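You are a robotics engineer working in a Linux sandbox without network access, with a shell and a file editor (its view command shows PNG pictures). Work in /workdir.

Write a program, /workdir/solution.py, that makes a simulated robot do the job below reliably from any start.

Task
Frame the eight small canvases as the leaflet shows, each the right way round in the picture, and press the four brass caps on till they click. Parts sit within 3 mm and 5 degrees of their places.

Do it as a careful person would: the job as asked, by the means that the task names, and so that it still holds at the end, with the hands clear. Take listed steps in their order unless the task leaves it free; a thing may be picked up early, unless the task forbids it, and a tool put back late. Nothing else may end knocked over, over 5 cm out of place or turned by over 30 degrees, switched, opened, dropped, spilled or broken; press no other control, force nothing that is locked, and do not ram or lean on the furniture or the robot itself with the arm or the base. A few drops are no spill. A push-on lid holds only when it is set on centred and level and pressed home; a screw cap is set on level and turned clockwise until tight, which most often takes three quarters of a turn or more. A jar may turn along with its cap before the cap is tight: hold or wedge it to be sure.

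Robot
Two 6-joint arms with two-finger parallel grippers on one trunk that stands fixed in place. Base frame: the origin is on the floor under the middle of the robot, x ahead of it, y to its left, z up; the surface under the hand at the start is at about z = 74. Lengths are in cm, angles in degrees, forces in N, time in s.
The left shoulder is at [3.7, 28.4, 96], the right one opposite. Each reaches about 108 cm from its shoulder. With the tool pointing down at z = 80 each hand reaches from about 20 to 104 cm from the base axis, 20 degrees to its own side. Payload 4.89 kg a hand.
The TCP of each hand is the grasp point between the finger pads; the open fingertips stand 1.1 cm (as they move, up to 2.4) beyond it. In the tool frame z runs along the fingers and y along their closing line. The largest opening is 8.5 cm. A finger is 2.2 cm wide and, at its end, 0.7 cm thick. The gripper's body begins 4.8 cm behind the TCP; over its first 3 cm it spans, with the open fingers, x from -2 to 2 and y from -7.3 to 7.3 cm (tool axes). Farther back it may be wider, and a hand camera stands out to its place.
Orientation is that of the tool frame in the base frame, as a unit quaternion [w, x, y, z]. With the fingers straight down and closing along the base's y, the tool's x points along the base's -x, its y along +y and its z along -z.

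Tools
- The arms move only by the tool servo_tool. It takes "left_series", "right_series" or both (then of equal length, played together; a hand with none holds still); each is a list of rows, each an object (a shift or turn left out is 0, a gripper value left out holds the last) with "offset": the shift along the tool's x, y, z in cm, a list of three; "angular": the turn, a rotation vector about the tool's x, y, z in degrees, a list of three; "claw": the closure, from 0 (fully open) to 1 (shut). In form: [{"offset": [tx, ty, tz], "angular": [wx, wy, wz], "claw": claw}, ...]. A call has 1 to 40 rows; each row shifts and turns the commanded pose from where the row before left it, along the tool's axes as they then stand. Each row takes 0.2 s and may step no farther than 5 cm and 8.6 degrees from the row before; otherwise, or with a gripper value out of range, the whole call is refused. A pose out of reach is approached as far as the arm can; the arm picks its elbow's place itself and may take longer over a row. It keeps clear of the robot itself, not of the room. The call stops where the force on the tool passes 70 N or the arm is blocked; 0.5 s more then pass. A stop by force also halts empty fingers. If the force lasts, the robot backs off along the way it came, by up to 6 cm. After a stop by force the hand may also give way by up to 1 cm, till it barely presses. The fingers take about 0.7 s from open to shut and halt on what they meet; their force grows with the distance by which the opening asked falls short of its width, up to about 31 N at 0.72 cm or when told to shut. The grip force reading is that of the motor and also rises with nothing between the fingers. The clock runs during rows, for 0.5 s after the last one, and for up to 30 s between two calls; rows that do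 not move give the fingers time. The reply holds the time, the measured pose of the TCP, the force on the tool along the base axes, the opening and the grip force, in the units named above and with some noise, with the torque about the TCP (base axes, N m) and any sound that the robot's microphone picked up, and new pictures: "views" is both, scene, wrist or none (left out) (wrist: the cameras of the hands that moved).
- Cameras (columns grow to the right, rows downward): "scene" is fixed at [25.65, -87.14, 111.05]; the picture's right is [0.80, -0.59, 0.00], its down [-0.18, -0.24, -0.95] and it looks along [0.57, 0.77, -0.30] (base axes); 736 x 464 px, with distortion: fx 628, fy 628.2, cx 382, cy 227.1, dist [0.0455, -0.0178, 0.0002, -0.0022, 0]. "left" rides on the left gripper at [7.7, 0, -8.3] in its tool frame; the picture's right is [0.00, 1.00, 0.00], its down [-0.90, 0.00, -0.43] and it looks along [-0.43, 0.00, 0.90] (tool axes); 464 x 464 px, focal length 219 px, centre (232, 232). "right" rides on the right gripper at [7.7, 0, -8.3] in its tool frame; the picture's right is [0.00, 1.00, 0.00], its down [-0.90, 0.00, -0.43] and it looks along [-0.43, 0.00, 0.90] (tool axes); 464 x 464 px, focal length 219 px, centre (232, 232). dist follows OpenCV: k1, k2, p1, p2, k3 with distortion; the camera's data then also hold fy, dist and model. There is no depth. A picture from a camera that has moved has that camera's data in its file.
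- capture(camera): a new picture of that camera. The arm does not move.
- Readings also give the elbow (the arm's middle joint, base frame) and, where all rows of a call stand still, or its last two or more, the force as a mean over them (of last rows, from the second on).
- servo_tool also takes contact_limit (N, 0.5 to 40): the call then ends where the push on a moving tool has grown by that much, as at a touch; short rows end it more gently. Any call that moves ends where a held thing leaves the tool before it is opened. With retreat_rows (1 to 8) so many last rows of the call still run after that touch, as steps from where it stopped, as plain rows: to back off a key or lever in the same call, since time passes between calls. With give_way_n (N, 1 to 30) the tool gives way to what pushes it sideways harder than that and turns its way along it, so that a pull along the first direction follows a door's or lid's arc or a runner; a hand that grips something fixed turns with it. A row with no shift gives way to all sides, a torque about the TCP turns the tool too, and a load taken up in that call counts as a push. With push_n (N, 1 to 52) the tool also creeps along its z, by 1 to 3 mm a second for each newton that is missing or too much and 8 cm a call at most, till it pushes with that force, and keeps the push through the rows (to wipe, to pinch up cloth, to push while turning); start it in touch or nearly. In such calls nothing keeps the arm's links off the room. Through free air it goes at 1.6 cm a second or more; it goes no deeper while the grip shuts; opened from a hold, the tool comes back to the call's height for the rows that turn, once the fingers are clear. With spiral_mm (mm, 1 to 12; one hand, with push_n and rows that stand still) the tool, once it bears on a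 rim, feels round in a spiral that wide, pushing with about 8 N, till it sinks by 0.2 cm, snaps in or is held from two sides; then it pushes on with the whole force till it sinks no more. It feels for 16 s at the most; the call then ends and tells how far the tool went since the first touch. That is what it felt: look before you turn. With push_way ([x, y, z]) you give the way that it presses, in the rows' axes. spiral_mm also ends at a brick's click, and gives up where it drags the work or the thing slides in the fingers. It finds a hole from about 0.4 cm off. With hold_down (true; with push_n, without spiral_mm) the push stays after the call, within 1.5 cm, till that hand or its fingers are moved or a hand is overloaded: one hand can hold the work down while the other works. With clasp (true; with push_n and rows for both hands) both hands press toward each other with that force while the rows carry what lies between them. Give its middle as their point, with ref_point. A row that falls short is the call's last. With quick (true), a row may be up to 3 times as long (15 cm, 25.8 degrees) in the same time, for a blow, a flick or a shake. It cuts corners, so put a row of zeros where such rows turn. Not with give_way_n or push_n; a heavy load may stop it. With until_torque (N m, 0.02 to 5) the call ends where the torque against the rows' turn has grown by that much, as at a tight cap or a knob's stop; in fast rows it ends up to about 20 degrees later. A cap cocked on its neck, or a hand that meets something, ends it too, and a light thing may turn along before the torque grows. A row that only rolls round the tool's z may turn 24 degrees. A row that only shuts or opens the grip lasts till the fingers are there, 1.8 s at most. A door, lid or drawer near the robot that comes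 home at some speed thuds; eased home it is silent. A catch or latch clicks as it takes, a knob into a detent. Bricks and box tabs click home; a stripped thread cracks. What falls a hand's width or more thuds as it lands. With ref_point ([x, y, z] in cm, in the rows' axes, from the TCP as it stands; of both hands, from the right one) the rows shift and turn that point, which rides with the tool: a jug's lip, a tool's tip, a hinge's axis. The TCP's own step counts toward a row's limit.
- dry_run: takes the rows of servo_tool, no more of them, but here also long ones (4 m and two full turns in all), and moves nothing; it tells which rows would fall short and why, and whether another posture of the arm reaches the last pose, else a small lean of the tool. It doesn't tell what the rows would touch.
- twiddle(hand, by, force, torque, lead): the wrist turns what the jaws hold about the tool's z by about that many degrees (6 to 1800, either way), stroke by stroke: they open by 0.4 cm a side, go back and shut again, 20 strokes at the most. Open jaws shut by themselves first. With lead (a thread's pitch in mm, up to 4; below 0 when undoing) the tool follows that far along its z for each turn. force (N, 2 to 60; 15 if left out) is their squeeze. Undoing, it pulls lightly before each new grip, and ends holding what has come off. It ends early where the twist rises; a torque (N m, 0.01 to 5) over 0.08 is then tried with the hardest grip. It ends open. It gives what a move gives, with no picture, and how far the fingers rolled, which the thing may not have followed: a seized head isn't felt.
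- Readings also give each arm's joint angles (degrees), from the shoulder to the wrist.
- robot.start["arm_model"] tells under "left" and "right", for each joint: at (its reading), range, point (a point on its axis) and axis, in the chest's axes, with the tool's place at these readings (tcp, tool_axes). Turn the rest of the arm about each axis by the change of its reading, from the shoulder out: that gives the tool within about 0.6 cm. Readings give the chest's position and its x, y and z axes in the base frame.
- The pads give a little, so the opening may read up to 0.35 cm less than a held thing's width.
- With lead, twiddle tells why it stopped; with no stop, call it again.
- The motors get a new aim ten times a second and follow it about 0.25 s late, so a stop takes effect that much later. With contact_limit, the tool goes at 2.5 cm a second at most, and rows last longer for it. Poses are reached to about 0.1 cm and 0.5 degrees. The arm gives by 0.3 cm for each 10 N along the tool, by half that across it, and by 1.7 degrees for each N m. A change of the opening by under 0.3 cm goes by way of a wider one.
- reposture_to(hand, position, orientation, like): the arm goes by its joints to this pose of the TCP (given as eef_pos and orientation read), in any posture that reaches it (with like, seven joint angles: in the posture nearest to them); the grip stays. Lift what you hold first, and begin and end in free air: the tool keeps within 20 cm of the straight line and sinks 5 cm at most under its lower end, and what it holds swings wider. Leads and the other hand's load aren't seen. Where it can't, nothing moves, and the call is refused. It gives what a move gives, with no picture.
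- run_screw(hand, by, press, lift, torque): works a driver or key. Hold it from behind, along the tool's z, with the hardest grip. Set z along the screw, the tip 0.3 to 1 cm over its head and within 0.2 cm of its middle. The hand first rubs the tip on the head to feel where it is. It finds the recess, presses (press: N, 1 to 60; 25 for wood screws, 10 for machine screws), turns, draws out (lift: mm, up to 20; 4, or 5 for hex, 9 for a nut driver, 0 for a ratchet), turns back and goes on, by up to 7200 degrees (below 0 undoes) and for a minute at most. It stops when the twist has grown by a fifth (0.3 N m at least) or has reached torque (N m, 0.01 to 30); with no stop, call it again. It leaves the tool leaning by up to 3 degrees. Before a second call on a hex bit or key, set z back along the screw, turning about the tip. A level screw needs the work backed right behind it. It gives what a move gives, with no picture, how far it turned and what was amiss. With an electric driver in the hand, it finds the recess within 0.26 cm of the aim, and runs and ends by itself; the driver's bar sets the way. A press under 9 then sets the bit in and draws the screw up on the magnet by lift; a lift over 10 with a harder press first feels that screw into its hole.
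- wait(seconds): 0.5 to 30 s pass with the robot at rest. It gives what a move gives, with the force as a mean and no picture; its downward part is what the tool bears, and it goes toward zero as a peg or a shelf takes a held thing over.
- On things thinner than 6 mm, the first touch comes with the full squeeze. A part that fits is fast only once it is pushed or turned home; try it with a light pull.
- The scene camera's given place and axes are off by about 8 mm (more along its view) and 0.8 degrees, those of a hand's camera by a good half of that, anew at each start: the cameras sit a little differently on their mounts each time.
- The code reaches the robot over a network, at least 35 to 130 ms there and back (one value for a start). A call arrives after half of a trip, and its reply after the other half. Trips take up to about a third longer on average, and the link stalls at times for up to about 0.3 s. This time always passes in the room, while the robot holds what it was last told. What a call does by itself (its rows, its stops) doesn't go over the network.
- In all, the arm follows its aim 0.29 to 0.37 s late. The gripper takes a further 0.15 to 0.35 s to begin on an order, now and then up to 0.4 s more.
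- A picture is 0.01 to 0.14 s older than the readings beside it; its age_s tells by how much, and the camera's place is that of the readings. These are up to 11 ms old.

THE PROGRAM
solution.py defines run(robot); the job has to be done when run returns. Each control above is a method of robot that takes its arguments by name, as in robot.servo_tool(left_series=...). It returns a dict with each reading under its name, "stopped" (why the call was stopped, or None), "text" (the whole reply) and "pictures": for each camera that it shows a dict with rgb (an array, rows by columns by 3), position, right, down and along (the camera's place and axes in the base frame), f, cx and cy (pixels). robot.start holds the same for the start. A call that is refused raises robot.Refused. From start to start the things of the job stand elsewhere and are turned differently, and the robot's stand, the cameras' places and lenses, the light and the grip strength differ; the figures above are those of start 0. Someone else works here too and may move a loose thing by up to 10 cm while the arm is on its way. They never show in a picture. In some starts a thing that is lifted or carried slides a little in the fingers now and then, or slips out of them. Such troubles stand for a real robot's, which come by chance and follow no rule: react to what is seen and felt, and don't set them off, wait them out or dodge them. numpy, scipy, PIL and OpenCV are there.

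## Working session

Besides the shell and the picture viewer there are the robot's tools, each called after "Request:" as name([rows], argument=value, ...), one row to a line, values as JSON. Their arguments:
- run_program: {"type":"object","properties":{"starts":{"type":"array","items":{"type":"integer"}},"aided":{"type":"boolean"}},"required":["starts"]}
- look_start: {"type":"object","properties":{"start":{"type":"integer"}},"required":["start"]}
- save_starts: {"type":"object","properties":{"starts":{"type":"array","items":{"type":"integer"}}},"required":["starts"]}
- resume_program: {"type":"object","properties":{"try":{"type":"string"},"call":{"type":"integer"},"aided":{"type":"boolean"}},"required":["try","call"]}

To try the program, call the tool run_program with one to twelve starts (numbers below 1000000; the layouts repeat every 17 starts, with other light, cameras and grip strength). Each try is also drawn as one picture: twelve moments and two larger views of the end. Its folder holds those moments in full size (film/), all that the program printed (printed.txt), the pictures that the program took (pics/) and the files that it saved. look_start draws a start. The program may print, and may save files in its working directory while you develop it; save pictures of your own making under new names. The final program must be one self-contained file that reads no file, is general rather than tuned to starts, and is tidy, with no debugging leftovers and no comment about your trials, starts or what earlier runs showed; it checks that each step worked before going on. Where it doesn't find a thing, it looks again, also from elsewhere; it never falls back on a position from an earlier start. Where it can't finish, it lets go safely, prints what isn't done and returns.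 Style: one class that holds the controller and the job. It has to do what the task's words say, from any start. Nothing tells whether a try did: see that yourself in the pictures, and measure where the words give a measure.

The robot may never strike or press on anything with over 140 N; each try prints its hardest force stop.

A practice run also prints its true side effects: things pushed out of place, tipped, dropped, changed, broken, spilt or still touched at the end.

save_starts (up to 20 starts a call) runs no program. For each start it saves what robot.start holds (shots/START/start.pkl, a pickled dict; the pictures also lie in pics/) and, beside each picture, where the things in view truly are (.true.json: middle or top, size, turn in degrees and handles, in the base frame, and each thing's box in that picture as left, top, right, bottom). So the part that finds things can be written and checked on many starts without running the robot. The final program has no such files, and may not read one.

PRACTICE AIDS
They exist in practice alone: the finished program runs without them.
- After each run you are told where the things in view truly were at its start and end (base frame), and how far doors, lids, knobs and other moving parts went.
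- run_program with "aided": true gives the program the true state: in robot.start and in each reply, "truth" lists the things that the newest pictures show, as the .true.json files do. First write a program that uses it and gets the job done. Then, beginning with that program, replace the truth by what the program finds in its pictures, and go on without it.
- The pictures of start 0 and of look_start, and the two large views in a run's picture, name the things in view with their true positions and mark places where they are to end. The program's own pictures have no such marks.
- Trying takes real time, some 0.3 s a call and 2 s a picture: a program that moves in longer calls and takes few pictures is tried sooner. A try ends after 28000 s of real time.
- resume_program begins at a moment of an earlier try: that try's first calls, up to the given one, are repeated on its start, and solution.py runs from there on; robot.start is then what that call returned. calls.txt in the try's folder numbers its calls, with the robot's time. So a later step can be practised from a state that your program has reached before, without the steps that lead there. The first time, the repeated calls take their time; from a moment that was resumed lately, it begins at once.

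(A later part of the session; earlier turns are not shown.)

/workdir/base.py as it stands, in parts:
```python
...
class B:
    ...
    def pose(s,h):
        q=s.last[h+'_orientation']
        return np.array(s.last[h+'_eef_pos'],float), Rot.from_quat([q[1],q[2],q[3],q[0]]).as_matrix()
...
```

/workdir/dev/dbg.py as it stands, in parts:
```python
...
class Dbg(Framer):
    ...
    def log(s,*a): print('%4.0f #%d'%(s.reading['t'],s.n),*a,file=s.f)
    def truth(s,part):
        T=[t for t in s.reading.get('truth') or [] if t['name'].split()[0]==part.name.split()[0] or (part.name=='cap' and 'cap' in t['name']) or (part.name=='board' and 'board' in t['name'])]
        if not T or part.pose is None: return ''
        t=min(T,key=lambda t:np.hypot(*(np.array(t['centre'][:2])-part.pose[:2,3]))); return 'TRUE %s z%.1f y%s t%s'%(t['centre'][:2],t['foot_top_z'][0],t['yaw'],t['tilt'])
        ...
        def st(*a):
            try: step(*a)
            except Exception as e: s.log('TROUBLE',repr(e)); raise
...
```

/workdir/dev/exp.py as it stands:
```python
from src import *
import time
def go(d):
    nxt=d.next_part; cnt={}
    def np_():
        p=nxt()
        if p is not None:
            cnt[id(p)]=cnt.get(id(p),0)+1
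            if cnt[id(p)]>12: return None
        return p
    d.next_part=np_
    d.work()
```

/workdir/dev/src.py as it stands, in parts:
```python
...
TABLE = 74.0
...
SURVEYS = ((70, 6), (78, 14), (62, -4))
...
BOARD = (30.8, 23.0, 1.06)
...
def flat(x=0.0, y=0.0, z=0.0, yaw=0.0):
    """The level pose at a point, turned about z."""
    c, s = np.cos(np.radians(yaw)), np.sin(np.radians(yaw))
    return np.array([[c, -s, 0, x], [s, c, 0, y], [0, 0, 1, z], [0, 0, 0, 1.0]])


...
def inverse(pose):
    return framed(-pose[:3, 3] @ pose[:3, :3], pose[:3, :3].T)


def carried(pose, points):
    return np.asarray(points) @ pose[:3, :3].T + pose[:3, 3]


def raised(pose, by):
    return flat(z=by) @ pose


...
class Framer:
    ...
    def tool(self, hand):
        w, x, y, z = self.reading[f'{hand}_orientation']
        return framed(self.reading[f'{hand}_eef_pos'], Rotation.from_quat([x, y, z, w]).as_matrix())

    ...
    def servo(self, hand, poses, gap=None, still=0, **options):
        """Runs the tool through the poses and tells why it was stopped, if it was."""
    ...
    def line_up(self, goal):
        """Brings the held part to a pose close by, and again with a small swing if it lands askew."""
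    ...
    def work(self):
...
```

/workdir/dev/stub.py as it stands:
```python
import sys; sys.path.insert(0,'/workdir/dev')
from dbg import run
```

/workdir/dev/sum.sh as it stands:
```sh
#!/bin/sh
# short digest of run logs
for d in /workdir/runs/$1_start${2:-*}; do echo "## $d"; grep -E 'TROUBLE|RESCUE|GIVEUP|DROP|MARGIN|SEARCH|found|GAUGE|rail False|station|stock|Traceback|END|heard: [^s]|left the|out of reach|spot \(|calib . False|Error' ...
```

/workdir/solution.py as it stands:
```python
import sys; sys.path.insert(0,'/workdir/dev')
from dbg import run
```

```bash
cd /workdir; cp dev/src.py solution.py; sh dev/sum.sh 034 '*' 150; grep -n -A30 'plan long rail' runs/034_start68/log.txt | grep -v '  fit' | sed 's/ err \[[^]]*\]//' | cut -c1-200 | head -40; awk 'NR>1{d=$2-p; if(NR>175&&NR<312)printf "%s:%.0f(+%.1f) ",$1,$2,d} {p=$2}' runs/033_start68/calls.txt
```

```text
## /workdir/runs/034_start68
  70 #27 stock; standing 392 missing []
  70 #27 station (81.32 -1.68 y-88.07) -> (76.32 -1.68 y-92.07)
 113 #34 station (76.53 -1.60 y-91.39) -> (76.53 -1.60 y-91.39)
 193 #72   GAUGE [0 -.01 -.49 -.11 0 0] (81.20 1.40 76.29 y-91.08) TRUE [81.2, 1.4] z76.3 y-91.0 t0
 376 #176   GAUGE [.05 .01 .11 0 0 .09] (82.07 -22.25 74.11 y2.08) TRUE [82.0, -22.2] z74.0 y2.0 t0
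 410 #197   GAUGE [.01 .01 .17 0 0 .03] (80.83 -28.09 74.17 y-0.47 t0.1) TRUE [80.8, -28.1] z74.0 y-1.0 t0
 450 #221   GAUGE [-.03 .01 .15 0 0 -.34] (77.52 -35.00 74.15 y175.46) TRUE [77.5, -35.0] z74.0 y-5.0 t0
 486 #248   GAUGE [0 0 .13 0 0 -.05] (73.47 -46.84 74.13 y39.03 t0.2) TRUE [73.5, -46.9] z74.0 y-141.0 t0
 643 #323   GAUGE [.01 .01 -.11 0 0 0] (89.55 15.26 79.39 y43.85 t0.1) TRUE [89.6, 15.3] z79.5 y116.0 t0
 663 #331 END real 976s cpu 53s
## /workdir/runs/034_start69
  71 #27 stock; standing 423 missing []
  71 #27 station (84.25 -3.99 y-153.96) -> (80.25 -7.99 y-177.96)
 111 #34 station (80.41 -7.92 y-177.54) -> (79.41 -7.92 y178.46)
 125 #41 station (79.68 -7.85 y179.92) -> (79.68 -7.85 y179.92)
 223 #90   GAUGE [0 .02 -.52 -.18 0 0] (82.85 -12.38 76.23 y-179.99 t0.4) TRUE [82.9, -12.4] z76.2 y180.0 t0
 254 #106   GAUGE [-.05 0 -.40 0 .55 0] (89.35 -12.28 76.30 y-179.63 t0.5) TRUE [89.3, -12.3] z76.2 y-180.0 t1
 297 #131   GAUGE [0 .02 -.36 .33 0 0] (70.09 -3.40 76.45 y-179.90) TRUE [70.1, -3.4] z76.5 y-180.0 t0
 484 #238   GAUGE [-.03 -.01 .10 0 0 .18] (77.32 -51.47 74.10 y133.18) TRUE [77.3, -51.5] z74.0 y-47.0 t0
 679 #345 END real 971s cpu 52s
292: 362 #169 plan long rail (82.03 -22.09 74.00 y1.89 t0.0) right (0, 0, 0) place (0.00 -10.55 1.06 y0.00 t0.0) spot None 0.2s
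293- 366 #170   servo left 0.52 F [-.10 .20 .50] T [.02 0 0] gap 8.55
298- 371 #172   servo left 0.16 F [.28 -.03 -.46] T [.01 .04 -.02] gap 3.0
305- 375 #175   servo  F [.17 -.15 .31] T [.01 -.01 .01] gap 2.0
308- 376 #176   GAUGE [.05 .01 .11 0 0 .09] (82.07 -22.25 74.11 y2.08 t0.0) TRUE [82.0, -22.2] z74.0 y2.0 t0
310- 393 #187   servo c5 left 0.66 F [-1.20 -.60 2.60] T [0 0 .05] gap 2.0 TOUCH
311- 394 #188   rail True 3.44:0.05/-0.7 3.21:0.01/-0.2 3.09:0.04/-1.9 2.91:0.00/0.1 2.69:-0.01/-0.4
312- 394 #188 let go (-0.05 -10.61 1.22 y179.98 t0.0)
313- 399 #191 released long rail (65.90 -1.68 75.22 y88.89 t0.0) TRUE [65.9, -1.7] z75.1 y89.0 t0 board (76.50 -1.93 74.00 y-91.09 t0.0)
315- 399 #191 ===== long rail
316: 399 #191 plan long rail (80.81 -28.02 74.00 y-0.68 t0.0) right (0, 0, 0) place (0.00 10.55 1.06 y0.00 t0.0) spot None 0.1s
327- 409 #196   servo  F [-.31 -.26 .28] T [-.01 -.04 -.03] gap 2.01
330- 410 #197   GAUGE [.01 .01 .17 0 0 .03] (80.83 -28.09 74.17 y-0.47 t0.1) TRUE [80.8, -28.1] z74.0 y-1.0 t0
334- 433 #211   servo c5 left 0.70 F [-.20 .30 1.50] T [0 0 .04] gap 2.01 TOUCH
335- 434 #212   rail True 3.48:0.05/-0.9 3.44:0.10/1.6 3.42:0.04/2.3 2.86:0.05/-0.5 2.82:0.03/-0.4
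336- 434 #212 let go (-0.01 10.61 1.28 y179.91 t0.0)
337- 438 #215 released long rail (87.13 -2.12 75.28 y88.83 t0.0) TRUE [87.1, -2.2] z75.1 y89.0 t0 board (76.52 -1.93 74.00 y-91.08 t0.0)
339- 438 #215 ===== short rail
340- 438 #215 plan short rail (77.53 -34.94 74.00 y175.34 t0.0) right (0, 0, 0) place (14.45 0.00 1.06 y90.00 t0.0) spot None 0.1s
176:404(+1.8) 177:405(+1.4) 178:407(+1.8) 179:412(+4.8) 180:415(+3.2) 181:417(+1.9) 182:418(+1.2) 183:420(+2.0) 184:422(+1.4) 185:423(+1.1) 186:424(+1.7) 187:427(+3.0) 188:429(+1.5) 189:431(+1.7) 190:432(+1.0) 191:432(+0.9) 192:434(+1.0) 193:434(+0.9) 194:435(+1.0) 195:436(+1.0) 196:438(+1.8) 197:440(+1.7) 198:442(+1.6) 199:443(+1.6) 200:444(+1.0) 201:445(+1.0) 202:446(+0.9) 203:447(+1.0) 204:448(+0.9) 205:449(+1.0) 206:453(+3.9) 207:454(+0.9) 208:456(+1.8) 209:457(+1.3) 210:459(+1.8) 211:463(+4.4) 212:465(+2.2) 213:466(+1.3) 214:468(+2.0) 215:470(+1.3) 216:471(+1.2) 217:473(+1.8) 218:476(+3.1) 219:478(+1.6) 220:479(+1.6) 221:480(+0.9) 222:481(+1.0) 223:482(+1.0) 224:483(+0.9) 225:484(+1.0) 226:485(+0.9) 227:487(+1.9) 228:488(+1.7) 229:490(+1.6) 230:492(+2.0) 231:493(+0.9) 232:494(+1.2) 233:495(+1.2) 234:496(+1.2) 235:498(+1.1) 236:499(+1.2) 237:500(+1.1) 238:501(+1.0) 239:502(+1.0) 240:503(+1.1) 241:505(+1.6) 242:506(+1.7) 243:507(+0.9) 244:508(+1.2) 245:510(+1.2) 246:511(+1.1) 247:512(+1.2) 248:513(+1.3) 249:514(+1.2) 250:515(+0.9) 251:516(+1.2) 252:518(+1.5) 253:520(+1.7) 254:521(+1.0) 255:522(+1.1) 256:523(+1.2) 257:524(+1.2) 258:525(+1.2) 259:527(+1.3) 260:528(+1.2) 261:529(+0.9) 262:530(+1.0) 263:531(+0.9) 264:532(+1.0) 265:533(+0.9) 266:534(+1.6) 267:536(+1.6) 268:537(+1.6) 269:538(+1.0) 270:540(+1.1) 271:541(+1.2) 272:542(+1.1) 273:543(+1.2) 274:544(+1.1) 275:545(+1.0) 276:546(+0.9) 277:547(+1.0) 278:548(+0.9) 279:549(+1.0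) 280:550(+1.4) 281:552(+1.4) 282:554(+1.8) 283:556(+2.6) 284:558(+1.5) 285:559(+1.2) 286:560(+1.0) 287:562(+1.8) 288:563(+1.4) 289:565(+1.8) 290:569(+4.3) 291:572(+3.4) 292:574(+1.8) 293:576(+2.0) 294:608(+31.5) 295:609(+1.4) 296:611(+1.9) 297:613(+2.3) 298:615(+1.7) 299:617(+2.1) 300:619(+1.6) 301:620(+1.1) 302:621(+1.5) 303:623(+2.0) 304:625(+1.4) 305:626(+1.7) 306:628(+1.8) 307:630(+1.8) 308:632(+1.7) 309:640(+8.0) 310:641(+1.4) 311:643(+1.9) 
```

View /workdir/runs/033_start68/film.png

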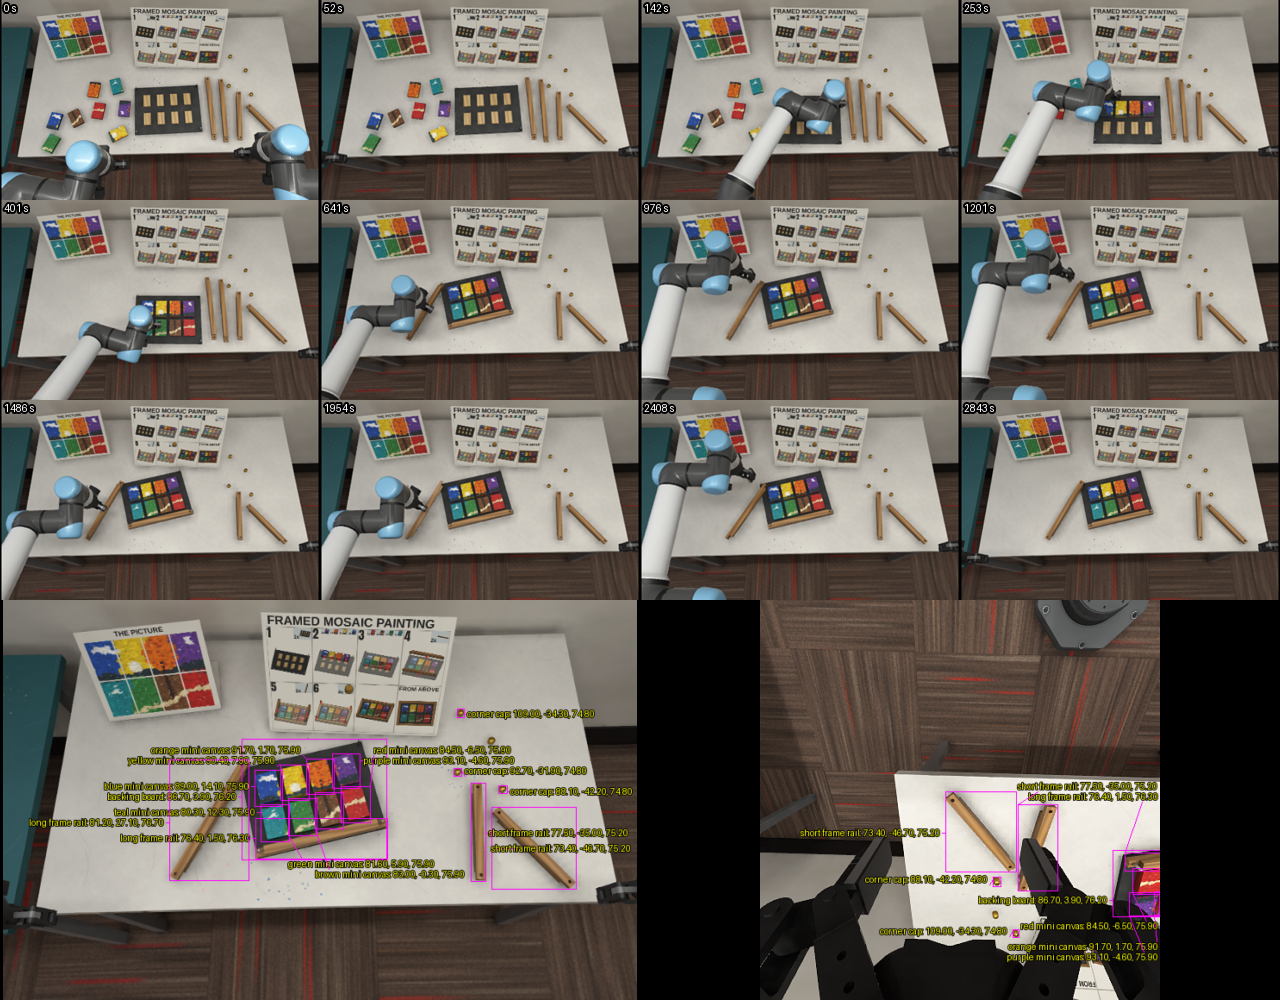

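```bash
cd /workdir; grep -h -E '  rail (True|False)' runs/02[0-9]_*/log.txt runs/03*/log.txt | wc -l; grep -E '  rail False' runs/02[0-9]_*/log.txt runs/03*/log.txt | sed 's/runs.//; s/.log.txt//' | cut -c1-190 | tail -40; cat dev/exp_rail.py
```

```text
248
024_start27: 639 #325   rail False 2.31:0.02/-1.1 2.08:0.03/-0.4 1.95:0.04/-0.5 1.83:-0.02/-0.2 1.71:0.01/-0.8 1.33:-0.01/-1.0 1.21:-0.08/1.8 1.19:-0.10/3.6 1.40:0.08/1.0 1.34:0.26/4.7 1.35:
025_start30: 444 #202   rail False 3.43:0.02/-0.6 3.35:0.22/0.3
025_start30: 451 #208   rail False 3.43:0.08/-1.4 3.35:0.21/1.9
026_start28: 665 #277   rail False 3.32:0.05/-0.9 3.30:0.15/1.4 3.23:-0.07/1.2 2.77:-0.01/-0.6 2.76:-0.01/-1.0
026_start28: 790 #345   rail False 2.35:-0.00/-0.6 2.14:0.00/-0.4 2.07:0.18/1.3 2.05:0.23/4.8
026_start28: 799 #352   rail False 2.40:0.26/2.7
026_start28: 808 #359   rail False 2.29:0.02/-0.7 2.13:0.13/1.2 2.08:0.20/2.1
026_start28: 816 #366   rail False 2.36:0.01/-0.8 2.11:0.04/-1.1 2.04:0.20/2.8
026_start28: 826 #373   rail False 2.26:0.01/-0.3 2.11:0.06/0.1 2.05:0.24/2.8
026_start28:1004 #463   rail False 2.30:0.00/-0.6 2.18:0.02/-0.8 1.90:-0.00/-0.7 1.87:-0.00/-1.7 1.80:-0.05/0.5 1.34:-0.02/0.3 1.24:-0.20/2.2 1.27:-0.12/0.1 1.20:-0.18/2.3 1.18:-0.22/4.6 1.3
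027_start35: 491 #239   rail False 2.27:0.02/-0.9 2.22:0.27/2.2
027_start35: 498 #245   rail False 2.26:0.04/-0.4 2.21:0.27/2.6
027_start35: 505 #250   rail False 2.24:0.19/1.2
027_start38: 419 #196   rail False 3.40:0.05/-1.6 3.29:0.05/-0.2 3.09:-0.03/-1.1 2.96:0.06/-0.7 2.82:0.01/-1.3
027_start38: 597 #306   rail False 2.22:0.08/1.4 2.15:0.10/0.2 2.15:0.07/4.7
027_start40: 516 #213   rail False 3.50:-0.29/2.6
027_start40: 528 #223   rail False 3.49:-0.25/2.3
027_start40: 543 #235   rail False 3.55:-0.05/-0.5 3.41:-0.31/1.8
027_start40: 557 #247   rail False 3.53:-0.16/0.8 3.37:-0.32/1.0
027_start40: 564 #253   rail False 3.48:-0.13/-0.3 3.43:-0.27/1.0
027_start41: 677 #312   rail False 2.28:0.02/-1.2 2.15:0.11/-0.1 2.12:0.15/3.0 2.10:0.16/5.1
028_start40: 520 #231   rail False 3.51:0.07/1.3 3.15:-0.11/-0.7 3.09:-0.09/0.3 2.96:-0.07/0.8 2.86:-0.10/0.0
028_start42: 540 #242   rail False 3.38:0.10/-0.7 3.35:-0.02/-0.3 3.13:0.07/-0.6 2.96:0.04/-1.4 2.82:0.06/-1.1
028_start42: 549 #249   rail False 3.43:0.05/-1.5 3.35:0.17/-0.1 3.31:0.22/4.0
028_start42: 557 #256   rail False 3.42:0.04/-0.7 3.33:0.14/0.9 3.28:0.20/2.6
028_start43: 452 #214   rail False 2.46:0.22/1.6
028_start43: 460 #221   rail False 2.29:0.03/-1.0 2.22:0.07/0.9 2.13:0.21/3.5
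028_start45: 431 #200   rail False 3.47:-0.01/-0.7 3.32:0.02/-0.5 3.11:-0.03/-0.6 2.94:-0.13/-0.4 2.86:-0.11/0.3
028_start45: 479 #231   rail False 3.50:0.05/-1.5 3.36:0.02/-1.0 3.14:0.14/-0.3 3.01:0.04/-0.8 2.93:0.04/0.7
028_start45: 562 #288   rail False 2.37:0.03/-1.1 2.25:0.07/-1.0 2.17:0.19/2.3 2.10:0.22/5.9
031_start46: 554 #265   rail False 3.44:-0.04/-0.9 3.27:-0.20/0.5
031_start46: 762 #357   rail False 2.45:0.17/6.5
031_start46: 770 #364   rail False 2.45:0.30/4.6
031_start49: 570 #265   rail False 3.41:0.03/-0.8 3.37:0.00/1.2 3.06:0.10/0.2 2.94:-0.01/-0.5 2.84:-0.05/-0.1
032_start49: 660 #294   rail False 3.43:-0.07/-1.3 3.26:0.07/-1.1 3.15:0.02/-1.5 3.06:-0.03/0.2 2.95:-0.10/0.9
032_start49: 908 #420   rail False 2.24:0.04/-0.4 2.20:0.17/1.2 2.18:0.16/2.9 2.17:0.16/5.6
032_start49: 915 #425   rail False 2.52:0.34/4.7
032_start50: 616 #269   rail False 3.58:0.02/-1.4 3.34:0.03/-1.2 3.11:0.09/-0.9 3.08:0.01/-0.7 2.90:0.03/-0.7
032_start50: 637 #285   rail False 3.36:0.03/-0.6 3.31:0.04/-0.3 3.14:-0.11/-0.3 2.93:0.01/-0.6 2.77:0.05/-0.7
032_start53: 638 #270   rail False 3.49:0.03/-0.3 3.32:0.01/-1.0 3.18:0.05/0.2 3.03:-0.14/-0.4 2.85:-0.08/0.3
from src import *
from dbg import V,P
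def trial(d,part,offs):
    plan=d.pick(part); held=d.held; hand=held.hand
    place=inverse(d.board.pose)@d.carry(d.board.pose@plan.place); entry=PIN_TOP-place[2,3]-part.low[0,2]; hi=entry+.8+part.low[0,2]
    end=np.sign(carried(inverse(held.seat),(5,0,0))[0])*(part.size[0]/2-1)
    for dx,near,far in offs:
        d.take_aim(place,hi); ideal=d.board.pose@place
        goal=ideal@flat(dx,(near+far)/2,0,np.degrees((near-far)/(2*end)))
        d.move(hand,raised(goal,hi)@inverse(held.seat)); d.line_up(raised(goal,entry+.4))
        def errs(): 
            e=carried(inverse(ideal)@part.pose,[(end,0,part.low[0,2]),(-end,0,part.low[0,2])]); return '%.2f %.2f %.2f z %.2f %.2f'%(e[0,0]-end,e[0,1],e[1,1],*(e[:,2]-entry-part.low[0,2]))
        tool=goal@inverse(held.seat)
        r=d.go(hand,raised(tool,entry-.5),.09,contact_limit=4)
        d.log('EXP',dx,near,far,'|',errs(),'STOP' if r else '','Tp %.2f'%(d.reading[hand+'_torque']@tool[:3,1]),'Tz %.2f'%d.reading[hand+'_torque'][2],'F',V(d.reading[hand+'_wrist_force']@ideal[:3,:3]))
        d.move(hand,raised(goal,hi)@inverse(held.seat),pace=.5)
    place=d.fit(plan.place); d.accept(part,place,d.let_go())
def cap(d,part):
    plan=d.pick(part); held=d.held; hand=held.hand
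    place=inverse(d.board.pose)@d.carry(d.board.pose@plan.place); entry=PIN_TOP-place[2,3]
    d.take_aim(place,entry+.8); goal=d.board.pose@place; tool=goal@inverse(held.seat)
    d.move(hand,raised(tool,entry+.8)); d.move(hand,raised(tool,entry+.3))
    for k,z in enumerate(np.arange(entry,-1.4,-.15)):
        d.servo(hand,[raised(tool,z)],still=3); F=d.reading[hand+'_mean force']
        d.log('CAP cmd %.2f'%z,V(step_between(goal,part.pose)[:3]),'F',V(F))
        if F[2]>33: break
    d.accept(part,place,d.let_go())
def go(d):
    d.take_stock(); d.board.pose = d.board.pose @ flat(yaw=0 if d.board.pose[0, 1] > 0 else 180); d.draw_board_near()
    A=[(0,0,0),(0,0,.1),(0,0,-.1),(0,.1,0),(0,-.1,0),(.1,0,0),(-.1,0,0),(0,0,.2),(0,0,-.2),(0,.2,0),(0,-.2,0),(.2,0,0),(-.2,0,0)]
    for k in range(8,12):
        if (k==8 and d.board.pose[1,3]<0) or (k==10 and d.board.pose[1,3]>=0): trial(d,d.parts[k],A)
        else: d.mount_part(d.parts[k])
    for k in range(12,16): d.log('=====cap'); cap(d,d.parts[k])
    d.park(d.working)
```

```bash
cd /workdir/dev; grep -n '^def ' c_vis.py; sed -n '/^def edge_terms/,/^def face_seen/p' c_vis.py | head -190
```

```text
5:def project(view, points):
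12:def rays_through(view, pixels):
18:def sample(image, pixels):
22:def clear_of_hand(view):
36:def cast(view, pixels, things, own, owners):
59:def outline(view, thing, others):
90:def edge_offsets(view, pixels, normals, steps, reach):
106:def pixel_slopes(view, pose, points, normals):
115:def edge_terms(view, thing, others, reach):
125:def face_points(cells):
130:def face_seen(view, pose, margin=0):
137:def brush_terms(view, thing, others, reach):
166:def robust_step(offsets, weights, slopes, reach, drift, slack):
181:def fit_model(thing, start, views, others, slack, reaches, terms_of=edge_terms):
204:def resemblance(canvas, pose, view):
217:def likeness(image, kind):
229:def top_view(views, kind, grid, heights):
242:def level_grid(window, cell, level):
247:def sightings(thing, views, window, level):
281:def table_outline(views):
294:def standing_points(views):
def edge_terms(view, thing, others, reach):
    """Offsets of a thing's outline in a picture, with their weights and slopes."""
    points, pixels, normals, steps = outline(view, thing, others)
    if not len(points):
        return np.zeros(0), np.zeros(0), np.zeros((0, 12))
    offsets, strength = edge_offsets(view, pixels, normals, steps, reach)
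    weights = ramp(strength / CLEAR_EDGE[thing.kind], 0.3, 1)
    return offsets, weights, pixel_slopes(view, thing.pose, points, normals)


def face_points(cells):
    """The points of a canvas's face at (column, row) of a grid of 1 mm cells."""
    return np.insert((cells - (25, 37.5)) * (0.1, -0.1), 2, CANVAS[2], axis=-1)


def face_seen(view, pose, margin=0):
```

```bash
cd /workdir; for f in 027_start38 028_start40 028_start42 028_start45 031_start49 032_start49 032_start50 032_start53; do echo "# $f"; grep -B1 -A6 -E '  rail False 3' runs/$f/log.txt | grep -E 'rail (True|False)|servo c5|GAUGE|fit.*rail' | sed 's/ err \[[^]]*\]//; s/^ *[0-9]* #//; s/  */ /g' | cut -c1-125; done | head -70; grep -h -E '  rail (True|False)' runs/02[89]_*/log.txt runs/03*/log.txt | awk '{print $4, substr($5,1,1)}' | sort | uniq -c
```

```text
# 027_start38
196 servo c5 left 2.68 F [.90 -.40 -.40] T [.02 .04 -.01] gap 2.02 TOUCH
196 rail False 3.40:0.05/-1.6 3.29:0.05/-0.2 3.09:-0.03/-1.1 2.96:0.06/-0.7 2.82:0.01/-1.3
206 servo c5 left 0.66 F [1.10 .30 -.80] T [-.05 .05 0] gap 2.02 TOUCH
207 rail True 3.52:0.04/-0.6 3.28:0.08/-1.9 3.11:0.04/-0.6 2.98:0.04/-2.2 2.75:0.07/-0.2
# 028_start40
231 servo c5 left 2.25 F [.60 .30 -.80] T [-.07 0 -.02] gap 1.99 TOUCH
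231 rail False 3.51:0.07/1.3 3.15:-0.11/-0.7 3.09:-0.09/0.3 2.96:-0.07/0.8 2.86:-0.10/0.0
233 fit long rail v85 r0 sup 1.00 n 80 d [.04 .02 -.13 0 -.02 .01]
242 servo c5 left 0.80 F [.20 .70 .80] T [-.06 -.02 -.03] gap 1.99 TOUCH
243 rail True 3.52:0.04/-0.2 3.25:-0.00/-1.5 3.13:0.06/-0.6 3.00:0.02/-0.8 2.82:-0.02/-0.3
# 028_start42
242 servo c5 left 1.82 F [-.50 .30 -1.30] T [-.07 .02 -.07] gap 1.99 TOUCH
242 rail False 3.38:0.10/-0.7 3.35:-0.02/-0.3 3.13:0.07/-0.6 2.96:0.04/-1.4 2.82:0.06/-1.1
244 fit long rail v90 r0 sup 0.78 n 89 d [0 .01 -.01 0 .12 .11]
244 fit long rail v90 r0 sup 0.78 n 91 d [.01 .01 -.03 0 .26 .11]
249 rail False 3.43:0.05/-1.5 3.35:0.17/-0.1 3.31:0.22/4.0
251 fit long rail v91 r0 sup 0.78 n 90 d [0 0 -.01 0 .07 .01]
251 fit long rail v91 r0 sup 0.78 n 92 d [0 0 -.03 0 .18 0]
256 rail False 3.42:0.04/-0.7 3.33:0.14/0.9 3.28:0.20/2.6
258 fit long rail v92 r0 sup 0.78 n 90 d [0 0 -.01 0 .03 0]
258 fit long rail v92 r0 sup 0.78 n 92 d [0 0 -.03 0 .14 0]
266 servo c5 left 0.60 F [.50 -.10 1.80] T [.48 -.16 -.14] gap 1.99 TOUCH
267 rail True 3.35:0.13/-1.9 3.33:0.16/-0.1 3.10:0.02/-0.8 2.97:0.04/-1.3 2.84:0.06/-1.5
# 028_start45
200 servo c5 left 2.61 F [1.60 1.90 -1.70] T [0 -.01 0] gap 1.98 TOUCH
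200 rail False 3.47:-0.01/-0.7 3.32:0.02/-0.5 3.11:-0.03/-0.6 2.94:-0.13/-0.4 2.86:-0.11/0.3
202 fit long rail v68 r0 sup 0.78 n 87 d [-.01 .01 0 0 -.01 -.13]
202 fit long rail v68 r0 sup 0.76 n 86 d [-.13 .02 .13 0 -.48 -.13]
210 servo c5 left 0.61 F [0 -.70 1.00] T [.23 .01 .01] gap 1.98 TOUCH
211 rail True 3.48:0.05/-0.1 3.34:0.04/-0.2 3.20:0.00/-0.5 3.04:-0.04/-0.1 2.78:0.10/-2.6
231 servo c5 left 2.14 F [-.50 1.00 -1.30] T [.01 .01 -.06] gap 2.02 TOUCH
231 rail False 3.50:0.05/-1.5 3.36:0.02/-1.0 3.14:0.14/-0.3 3.01:0.04/-0.8 2.93:0.04/0.7
241 servo c5 left 0.67 F [-.20 .40 -.10] T [.01 .03 -.01] gap 2.02 TOUCH
242 rail True 3.46:-0.03/-1.1 3.33:0.01/-1.1 3.10:0.07/-1.4 2.94:0.04/-0.9 2.83:0.04/-1.2
# 031_start49
265 servo c5 left 2.64 F [-.40 .60 -1.70] T [-.06 .04 -.01] gap 1.98 TOUCH
265 rail False 3.41:0.03/-0.8 3.37:0.00/1.2 3.06:0.10/0.2 2.94:-0.01/-0.5 2.84:-0.05/-0.1
267 fit long rail v99 r0 sup 1.00 n 80 d [.02 0 -.05 0 .62 .01]
281 servo c5 left 0.67 F [-.50 .80 -1.10] T [-.05 -.03 .03] gap 1.98 TOUCH
282 rail True 3.45:0.07/-0.4 3.29:0.01/-1.1 3.16:0.06/-0.9 3.03:0.03/-0.6 2.90:0.05/-0.5
# 032_start49
294 servo c5 left 1.81 F [-.60 .70 -1.80] T [-.04 -.02 -.01] gap 2.0 TOUCH
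294 rail False 3.43:-0.07/-1.3 3.26:0.07/-1.1 3.15:0.02/-1.5 3.06:-0.03/0.2 2.95:-0.10/0.9
296 fit long rail v96 r0 sup 0.82 n 92 d [0 -.01 -.02 0 .12 -.09]
296 fit long rail v96 r0 sup 0.83 n 94 d [0 -.01 -.06 0 .34 -.09]
310 servo c5 left 0.71 F [-.20 0 -1.00] T [.09 .01 -.03] gap 2.0 TOUCH
311 rail True 3.49:0.05/-0.7 3.21:0.03/-1.2 3.18:0.03/-0.7 3.03:0.02/-1.3 2.96:0.01/-1.4
# 032_start50
269 servo c5 left 2.22 F [.80 -.10 -.90] T [.03 0 -.02] gap 2.01 TOUCH
269 rail False 3.58:0.02/-1.4 3.34:0.03/-1.2 3.11:0.09/-0.9 3.08:0.01/-0.7 2.90:0.03/-0.7
271 fit long rail v91 r0 sup 0.96 n 84 d [.03 0 -.03 0 .55 .04]
285 servo c5 left 2.62 F [1.00 -1.00 -.70] T [-.04 .05 -.09] gap 2.01 TOUCH
285 rail False 3.36:0.03/-0.6 3.31:0.04/-0.3 3.14:-0.11/-0.3 2.93:0.01/-0.6 2.77:0.05/-0.7
287 fit long rail v92 r0 sup 0.96 n 84 d [.03 0 -.02 0 .43 -.06]
297 servo c5 left 0.57 F [1.60 .30 -.50] T [0 .08 -.04] gap 2.01 TOUCH
298 rail True 3.47:0.04/-0.6 3.28:0.03/-0.9 3.21:0.02/-0.4 3.20:0.03/1.0 2.90:-0.05/0.3
# 032_start53
270 servo c5 left 1.30 F [1.70 .50 -1.60] T [-.03 -.04 -.02] gap 1.98 TOUCH
270 rail False 3.49:0.03/-0.3 3.32:0.01/-1.0 3.18:0.05/0.2 3.03:-0.14/-0.4 2.85:-0.08/0.3
272 fit long rail v95 r0 sup 1.00 n 71 d [.03 0 .03 0 .59 -.02]
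280 servo c5 left 0.57 F [.30 -.30 .60] T [.03 .14 0] gap 1.98 TOUCH
281 rail True 3.43:0.08/-1.8 3.29:0.05/-1.1 3.13:0.00/-0.4 2.99:0.05/-1.0 2.75:0.02/-0.9
      7 False 2
     12 False 3
     32 True 2
     34 True 3
```

```bash
cd /workdir/dev; sed -n '1,124p;166,203p' c_vis.py
```

```text
# ---------------------------------------------------------------- pictures

def project(view, points):
    """Pixels and depths of points in the base frame."""
    local = carried(inverse(view.pose), points)
    depth = np.maximum(local[..., 2], 0.05)
    return local[..., :2] / depth[..., None] * view.focal + view.centre, depth


def rays_through(view, pixels):
    """Base-frame rays of unit depth."""
    local = np.concatenate([(pixels - view.centre) / view.focal, np.ones_like(pixels[..., :1])], -1)
    return local @ view.pose[:3, :3].T


def sample(image, pixels):
    return cv2.remap(image, np.clip(pixels, -99, 999).astype(np.float32), None, cv2.INTER_LINEAR)


def clear_of_hand(view):
    """1 where the picture shows the room, 0 where it shows the gripper or its own border."""
    mask = np.zeros(view.image.shape[:2], np.float32)
    mask[2:385, 2:-2] = 1
    half, tip = view.gap / 2, fingertip(view.gap)
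    pad = corners((-1.2, half - 0.04, tip - 4.2), (1.2, half + 1.6, tip + 0.15))
    links = np.r_[corners((-1.7, half, tip - 4.3), (1.7, 7.3, tip - 4.1)),
                  corners((-1.7, min(half, 0.45 + half / 2), -5.0), (1.7, 7.3, -4.8))]
    for points, side in product((pad, links), (-1, 1)):
        pixels = project(view, carried(view.tool, points * (1, side, 1)))[0]
        cv2.fillConvexPoly(mask, cv2.convexHull(np.int32(pixels.round())), 0)
    return mask


def cast(view, pixels, things, own, owners):
    """Depth and paint of what is seen at each pixel, looking through that pixel's own solid.

    Beyond the table the paint is unknown.
    """
    eye, rays = view.pose[:3, 3], rays_through(view, pixels)
    ground = eye + rays * (TABLE - eye[2]) / rays[:, 2:]
    depth = np.full(len(rays), np.inf)
    paint = np.where(margins(view.table, ground)[:, None] > 0.3, PAINTS['table'], np.nan)
    for thing in things:
        start = carried(inverse(thing.pose), eye)
        way = rays @ thing.pose[:3, :3] + 1e-9
        first, second = (thing.low[:, None] - start) / way, (thing.high[:, None] - start) / way
        enter, leave = np.minimum(first, second).max(2), np.maximum(first, second).min(2)
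        enter[(enter > leave) | (enter < 0)] = np.inf
        if thing is own:
            enter[owners, np.arange(len(rays))] = np.inf
        nearer = enter.min(0) < depth
        depth[nearer] = enter.min(0)[nearer]
        paint[nearer] = thing.paints[enter.argmin(0)[nearer]]
    return depth, paint


def outline(view, thing, others):
    """The thing's visible outline: points, pixels, outward normals and expected colour steps."""
    eye = view.pose[:3, 3]
    points = carried(thing.pose, thing.ridges[:, 0])
    along, first, second = (thing.ridges[:, 1:] @ thing.pose[:3, :3].T).transpose(1, 0, 2)
    sight = points - eye
    pixels, depth = project(view, points)
    keep = ((sight * first).sum(1) * (sight * second).sum(1) < 0) & (depth > 2)
    keep &= (thing.owners >= 0) | ((unit(sight) * first).sum(1) < -0.45)
    keep &= sample(view.clear, pixels[None])[0] > 0.99
    points, pixels, depth, along, first, second, sight, owners = (
        values[keep] for values in (points, pixels, depth, along, first, second, sight, thing.owners))
    if not len(points):
        return points, pixels, pixels, points
    across = np.cross(along, sight)
    across *= np.sign((across * (first + second)).sum(1))[:, None]
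    normals = unit((across @ view.pose[:3, :3])[:, :2])
    in_hole = owners < 0
    owners = np.maximum(owners, 0)
    hits = [cast(view, pixels + out * normals, [thing] + others, thing, owners) for out in (0.0, 1.0, 3.5, -3.5)]
    behind = np.where(in_hole[:, None], HOLES.get(thing.kind, 0), hits[1][1])
    steps = behind - thing.paints[owners]
    keep = (hits[0][0] > depth - 0.15) & (hits[3][0] > depth - 1.5)
    keep &= np.linalg.norm(steps, axis=1) > 0.15
    keep &= in_hole | (hits[1][1] == hits[2][1]).all(1)
    keep &= (sample(view.clear, np.array([pixels - 3 * normals, pixels + 3 * normals])) > 0.99).all(0)
    shade = (~in_hole * steps.mean(1))[:, None]
    steps = np.stack([steps - share * shade for share in SHADE_IGNORED[thing.kind]], 1)
    return points[keep], pixels[keep], normals[keep], unit(steps[keep])


def edge_offsets(view, pixels, normals, steps, reach):
    """How far along its normal each expected edge really lies, and how strong it is."""
    out = np.arange(-reach - 2.25, reach + 2.3, 0.5)
    lines = pixels[:, None] + normals[:, None] * out[:, None]
    sideways = (normals[:, ::-1] * (1, -1))[:, None]
    profile = sum(sample(view.image, lines + k * sideways) for k in (-1, 0, 1)) / 3
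    clear = sample(view.clear, lines) > 0.99
    rise = np.einsum('nkc,nsc->nks', profile[:, 3:] - profile[:, :-3], steps).max(2)
    rise *= clear[:, 3:] & clear[:, :-3]
    out = (out[3:] + out[:-3]) / 2
    peak = (rise * np.exp(-0.5 * (out / reach) ** 2) * (abs(out) <= reach)).argmax(1)
    strength = rise[np.arange(len(rise)), peak]
    weight = np.maximum(rise - 0.5 * strength[:, None], 0) * (abs(out - out[peak, None]) <= 1.5)
    return (weight @ out) / (weight.sum(1) + 1e-9), strength


def pixel_slopes(view, pose, points, normals):
    """How a thing's points move along normals in the picture with its pose and the camera's."""
    local = carried(inverse(view.pose), points)
    slope = np.c_[normals, -(normals * local[:, :2]).sum(1) / local[:, 2]] * view.focal / local[:, 2:]
    own_slope = slope @ view.pose[:3, :3].T @ pose[:3, :3]
    return np.c_[own_slope, np.radians(np.cross(carried(inverse(pose), points), own_slope)),
                 -slope, -np.radians(np.cross(local, slope))]


def edge_terms(view, thing, others, reach):
    """Offsets of a thing's outline in a picture, with their weights and slopes."""
    points, pixels, normals, steps = outline(view, thing, others)
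    if not len(points):
        return np.zeros(0), np.zeros(0), np.zeros((0, 12))
    offsets, strength = edge_offsets(view, pixels, normals, steps, reach)
    weights = ramp(strength / CLEAR_EDGE[thing.kind], 0.3, 1)
    return offsets, weights, pixel_slopes(view, thing.pose, points, normals)


def robust_step(offsets, weights, slopes, reach, drift, slack):
    """One Gauss-Newton step that discounts stray edges and keeps the drift within the slack.

    The slack is one amount for each unknown, or rows that each are a likely motion.
    """
    motions = np.diag(slack) if slack.ndim == 1 else slack
    prior = np.linalg.inv(motions.T @ motions + 1e-8 * np.eye(len(drift)))
    step = np.zeros(len(drift))
    for scale in (1.0, 0.5, 0.25, 0.25):
        trust = weights / (1 + ((offsets - slopes @ step) / (scale * reach)) ** 2) ** 2
        normal = slopes.T @ (slopes * trust[:, None]) + prior
        step = np.linalg.solve(normal, slopes.T @ (trust * offsets) - prior @ drift)
    return step, np.sqrt(np.diag(np.linalg.inv(normal)))


def fit_model(thing, start, views, others, slack, reaches, terms_of=edge_terms):
    """Moves a model from a starting pose till it matches the pictures.

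    The result tells the pose, which share of what should be visible was found (support), how
    many points should be visible (seen) and how uncertain the pose remains (spread).
    """
    model = copy(thing)
    model.pose = start
    for reach in reaches:
        terms = [terms_of(view, model, others, reach) for view in views]
        offsets, weights, slopes = (np.concatenate(values) for values in zip(*terms))
        step, spread = robust_step(offsets, weights, slopes[:, :6], reach,
                                   step_between(start, model.pose), slack)
        model.pose = model.pose @ stepped(step)
    allowed = np.maximum(1.2, 0.07 * np.linalg.norm(slopes[:, :3], axis=1))
    found = (abs(offsets - slopes[:, :6] @ step) < allowed) & (weights > 0.3)
    share = found.sum() / max(len(found), 1)
    ways = unit(slopes[:, :2])
    sides = [sign * ways[:, axis] > 0.8 for axis in (0, 1) for sign in (-1, 1)]
    worst = min([found[side].mean() for side in sides if side.sum() >= 6], default=share)
    return SimpleNamespace(pose=model.pose, support=(share + worst) / 2, seen=len(found), spread=spread)
```

```bash
cd /workdir; python3 - <<'EOF'
import glob,re
for f in sorted(glob.glob('runs/0[123]*/log.txt')):
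    L=open(f).read().split('\n')
    for i,l in enumerate(L):
        if 'servo raised it slipped' in l:
            pl=[x for x in L[:i] if ' plan ' in x][-1:]
            if not pl or ' plan cap' not in pl[0]: continue
            se=[x for x in L[i:] if 'SEARCH' in x][:1]; fo=[x for x in L[i:] if ' found ' in x][:1]
            c=lambda s:re.sub(r' +',' ',re.sub(r' 74.00| t0.0|spot None|SEARCH cap|plan cap|TRUE.*','',s))
            print(f[5:16],c(pl[0])[:75],'|',c(se[0]) if se else '','|',c(fo[0])[8:] if fo else '')
EOF
```

```text
021_start15  271 #97 (90.01 -52.63 y-0.75) right tipping place None spot (84.00 -54.00  |  303 #107 (88.88 -53.13 y-68.29)  | 1 found cap roll 180 (87.26 -51.01 y-5.40) 
024_start18  673 #319 (90.16 -44.41 y-0.09) right (0, 0, 0) place (14.45 10.55 3.39 y0. |  742 #351 (90.15 -44.56 y0.05)  | 4 found cap roll 0 (90.14 -44.53 y0.49) 
024_start18  722 #342 (102.06 -55.08 y0.32) right (0, 18, 0) place (-14.45 10.55 3.39 y |  742 #351 (90.15 -44.56 y0.05)  | 4 found cap roll 0 (90.14 -44.53 y0.49) 
024_start27  772 #394 (97.27 -36.36 y0.37) right (0, 12, 0) place (-14.45 10.55 3.39 y0 |  787 #402 (97.28 -36.40 y0.37)  | 5 found cap roll 90 (97.19 -41.82 y177.71) 
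026_start31 1576 #679 (68.94 18.02 y-1.93) left (0, 0, 0) place (14.45 -10.55 3.39 y0.0 | 1593 #687 (68.96 18.05 y-1.83)  | 0 found cap roll 0 (68.99 17.95 y0.04) 
027_start33  669 #330 (101.37 -26.18 y-0.92) right (0, 18, 0) place (-14.45 10.55 3.39  |  687 #340 (95.90 -26.21 y1.90)  | 3 found cap roll 0 (93.03 -30.10 y-6.84) 
027_start33  692 #343 (96.47 -39.52 y-0.87) right (0, 6, 0) place (-14.45 10.55 3.39 y0 |  707 #351 (96.36 -39.53 y-0.80)  | 4 found cap roll 90 (95.74 -40.00 y-63.98) 
027_start33  784 #387 (87.07 -42.95 y-4.67) right (0, 12, 0) place (-14.45 -10.55 3.39  |  798 #395 (87.07 -43.01 y-4.54)  | 8 found cap roll 0 (84.22 -33.24 y3.23) 
027_start33  804 #398 (84.22 -33.24 y3.23) right (0, 12, 0) place (-14.45 -10.55 3.39 y |  821 #407 (90.95 -11.01 y17.56)  | 0 found cap roll 90 (84.46 -22.18 76.63 y4.60) 
030_start47  255 #87 (94.03 -31.37 y-0.70) right tipping place None spot (87.00 -48.00  |  | 
030_start47  277 #97 (89.76 -39.91 y0.08) right tipping place None spot (90.00 -45.00 y |  | 
```

```bash
cd /workdir/dev; mkdir -p bak/v033; cp [a-e]_*.py src.py bak/v033/; cat > exp_hook.py <<'EOF'
from src import *
from dbg import P,V
import src,time
def go(d):
    rng=np.random.default_rng(int(abs(d.reading['left_eef_pos'][0]*1000+d.reading['right_eef_pos'][1]*77)))
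    done=set(); seat=d.seat_rail; step=d.step_past; servo=d.servo; st=SimpleNamespace(skip=False,on=0,k=int(rng.integers(2)))
    def sv(hand,poses,*a,**k):
        r=servo(hand,poses,*a,**k)
        if st.on>0 and d.held and not getattr(d,'steps',None):
            st.on-=1; L=d.reading; p=d.held.part
            d.log('  HK z%.2f pitch%.1f'%(p.pose[2,3]-TABLE-BOARD[2],np.degrees(np.arcsin(p.pose[2,0]))),'tw %.2f'%(L[hand+'_torque']@d.tool(hand)[:3,1]),'Fz %.1f'%L[hand+'_wrist_force'][2],'g%.0f'%L[hand+'_grip_force'],(d.truth(p)+' B'+d.truth(d.board)) if 'views' in k else '')
        return r
    d.servo=sv
    def sp(tool,level):
        if st.skip:
            st.skip=False; return None
        return step(tool,level)
    d.step_past=sp
    def sr(tool,entry):
        held=d.held; part=held.part
        if id(part) in done: return seat(tool,entry)
        done.add(id(part)); st.k+=1
        seen=np.sign(carried(inverse(held.seat),(5,0,0))[0]); e=seen*(1 if st.k%2 else -1)*(part.size[0]/2-1)
        goal=tool@held.seat; out=np.sign((goal-d.board.pose)[:3,3]@goal[:3,1])
        g=goal@flat(-e)@flat(yaw=np.degrees(out*.55/(2*e)))@flat(e)
        d.log('MISS',part.name,'seen' if st.k%2 else 'unseen','end')
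        d.line_up(raised(g,entry+.4)); t=g@inverse(held.seat)
        st.on=9
        d.go(held.hand,raised(t,-.5),.2,contact_limit=5)
        return False
    d.seat_rail=sr
    nxt=d.next_part; cnt={}
    def np_():
        keep=d.parts; d.parts=[p for p in keep if p.kind=='rail']
        p=nxt() if any(q.place is None for q in d.parts) else None
        d.parts=keep
        if p is not None:
            cnt[id(p)]=cnt.get(id(p),0)+1
            if cnt[id(p)]>6 or time.time()-d.t0>900: return None
        return p
    d.next_part=np_
    src.SURVEYS=SURVEYS[:1]
    d.work()
EOF
cp exp_hook.py exp.py; cp stub.py ../solution.py
```

```text
(no output)
```

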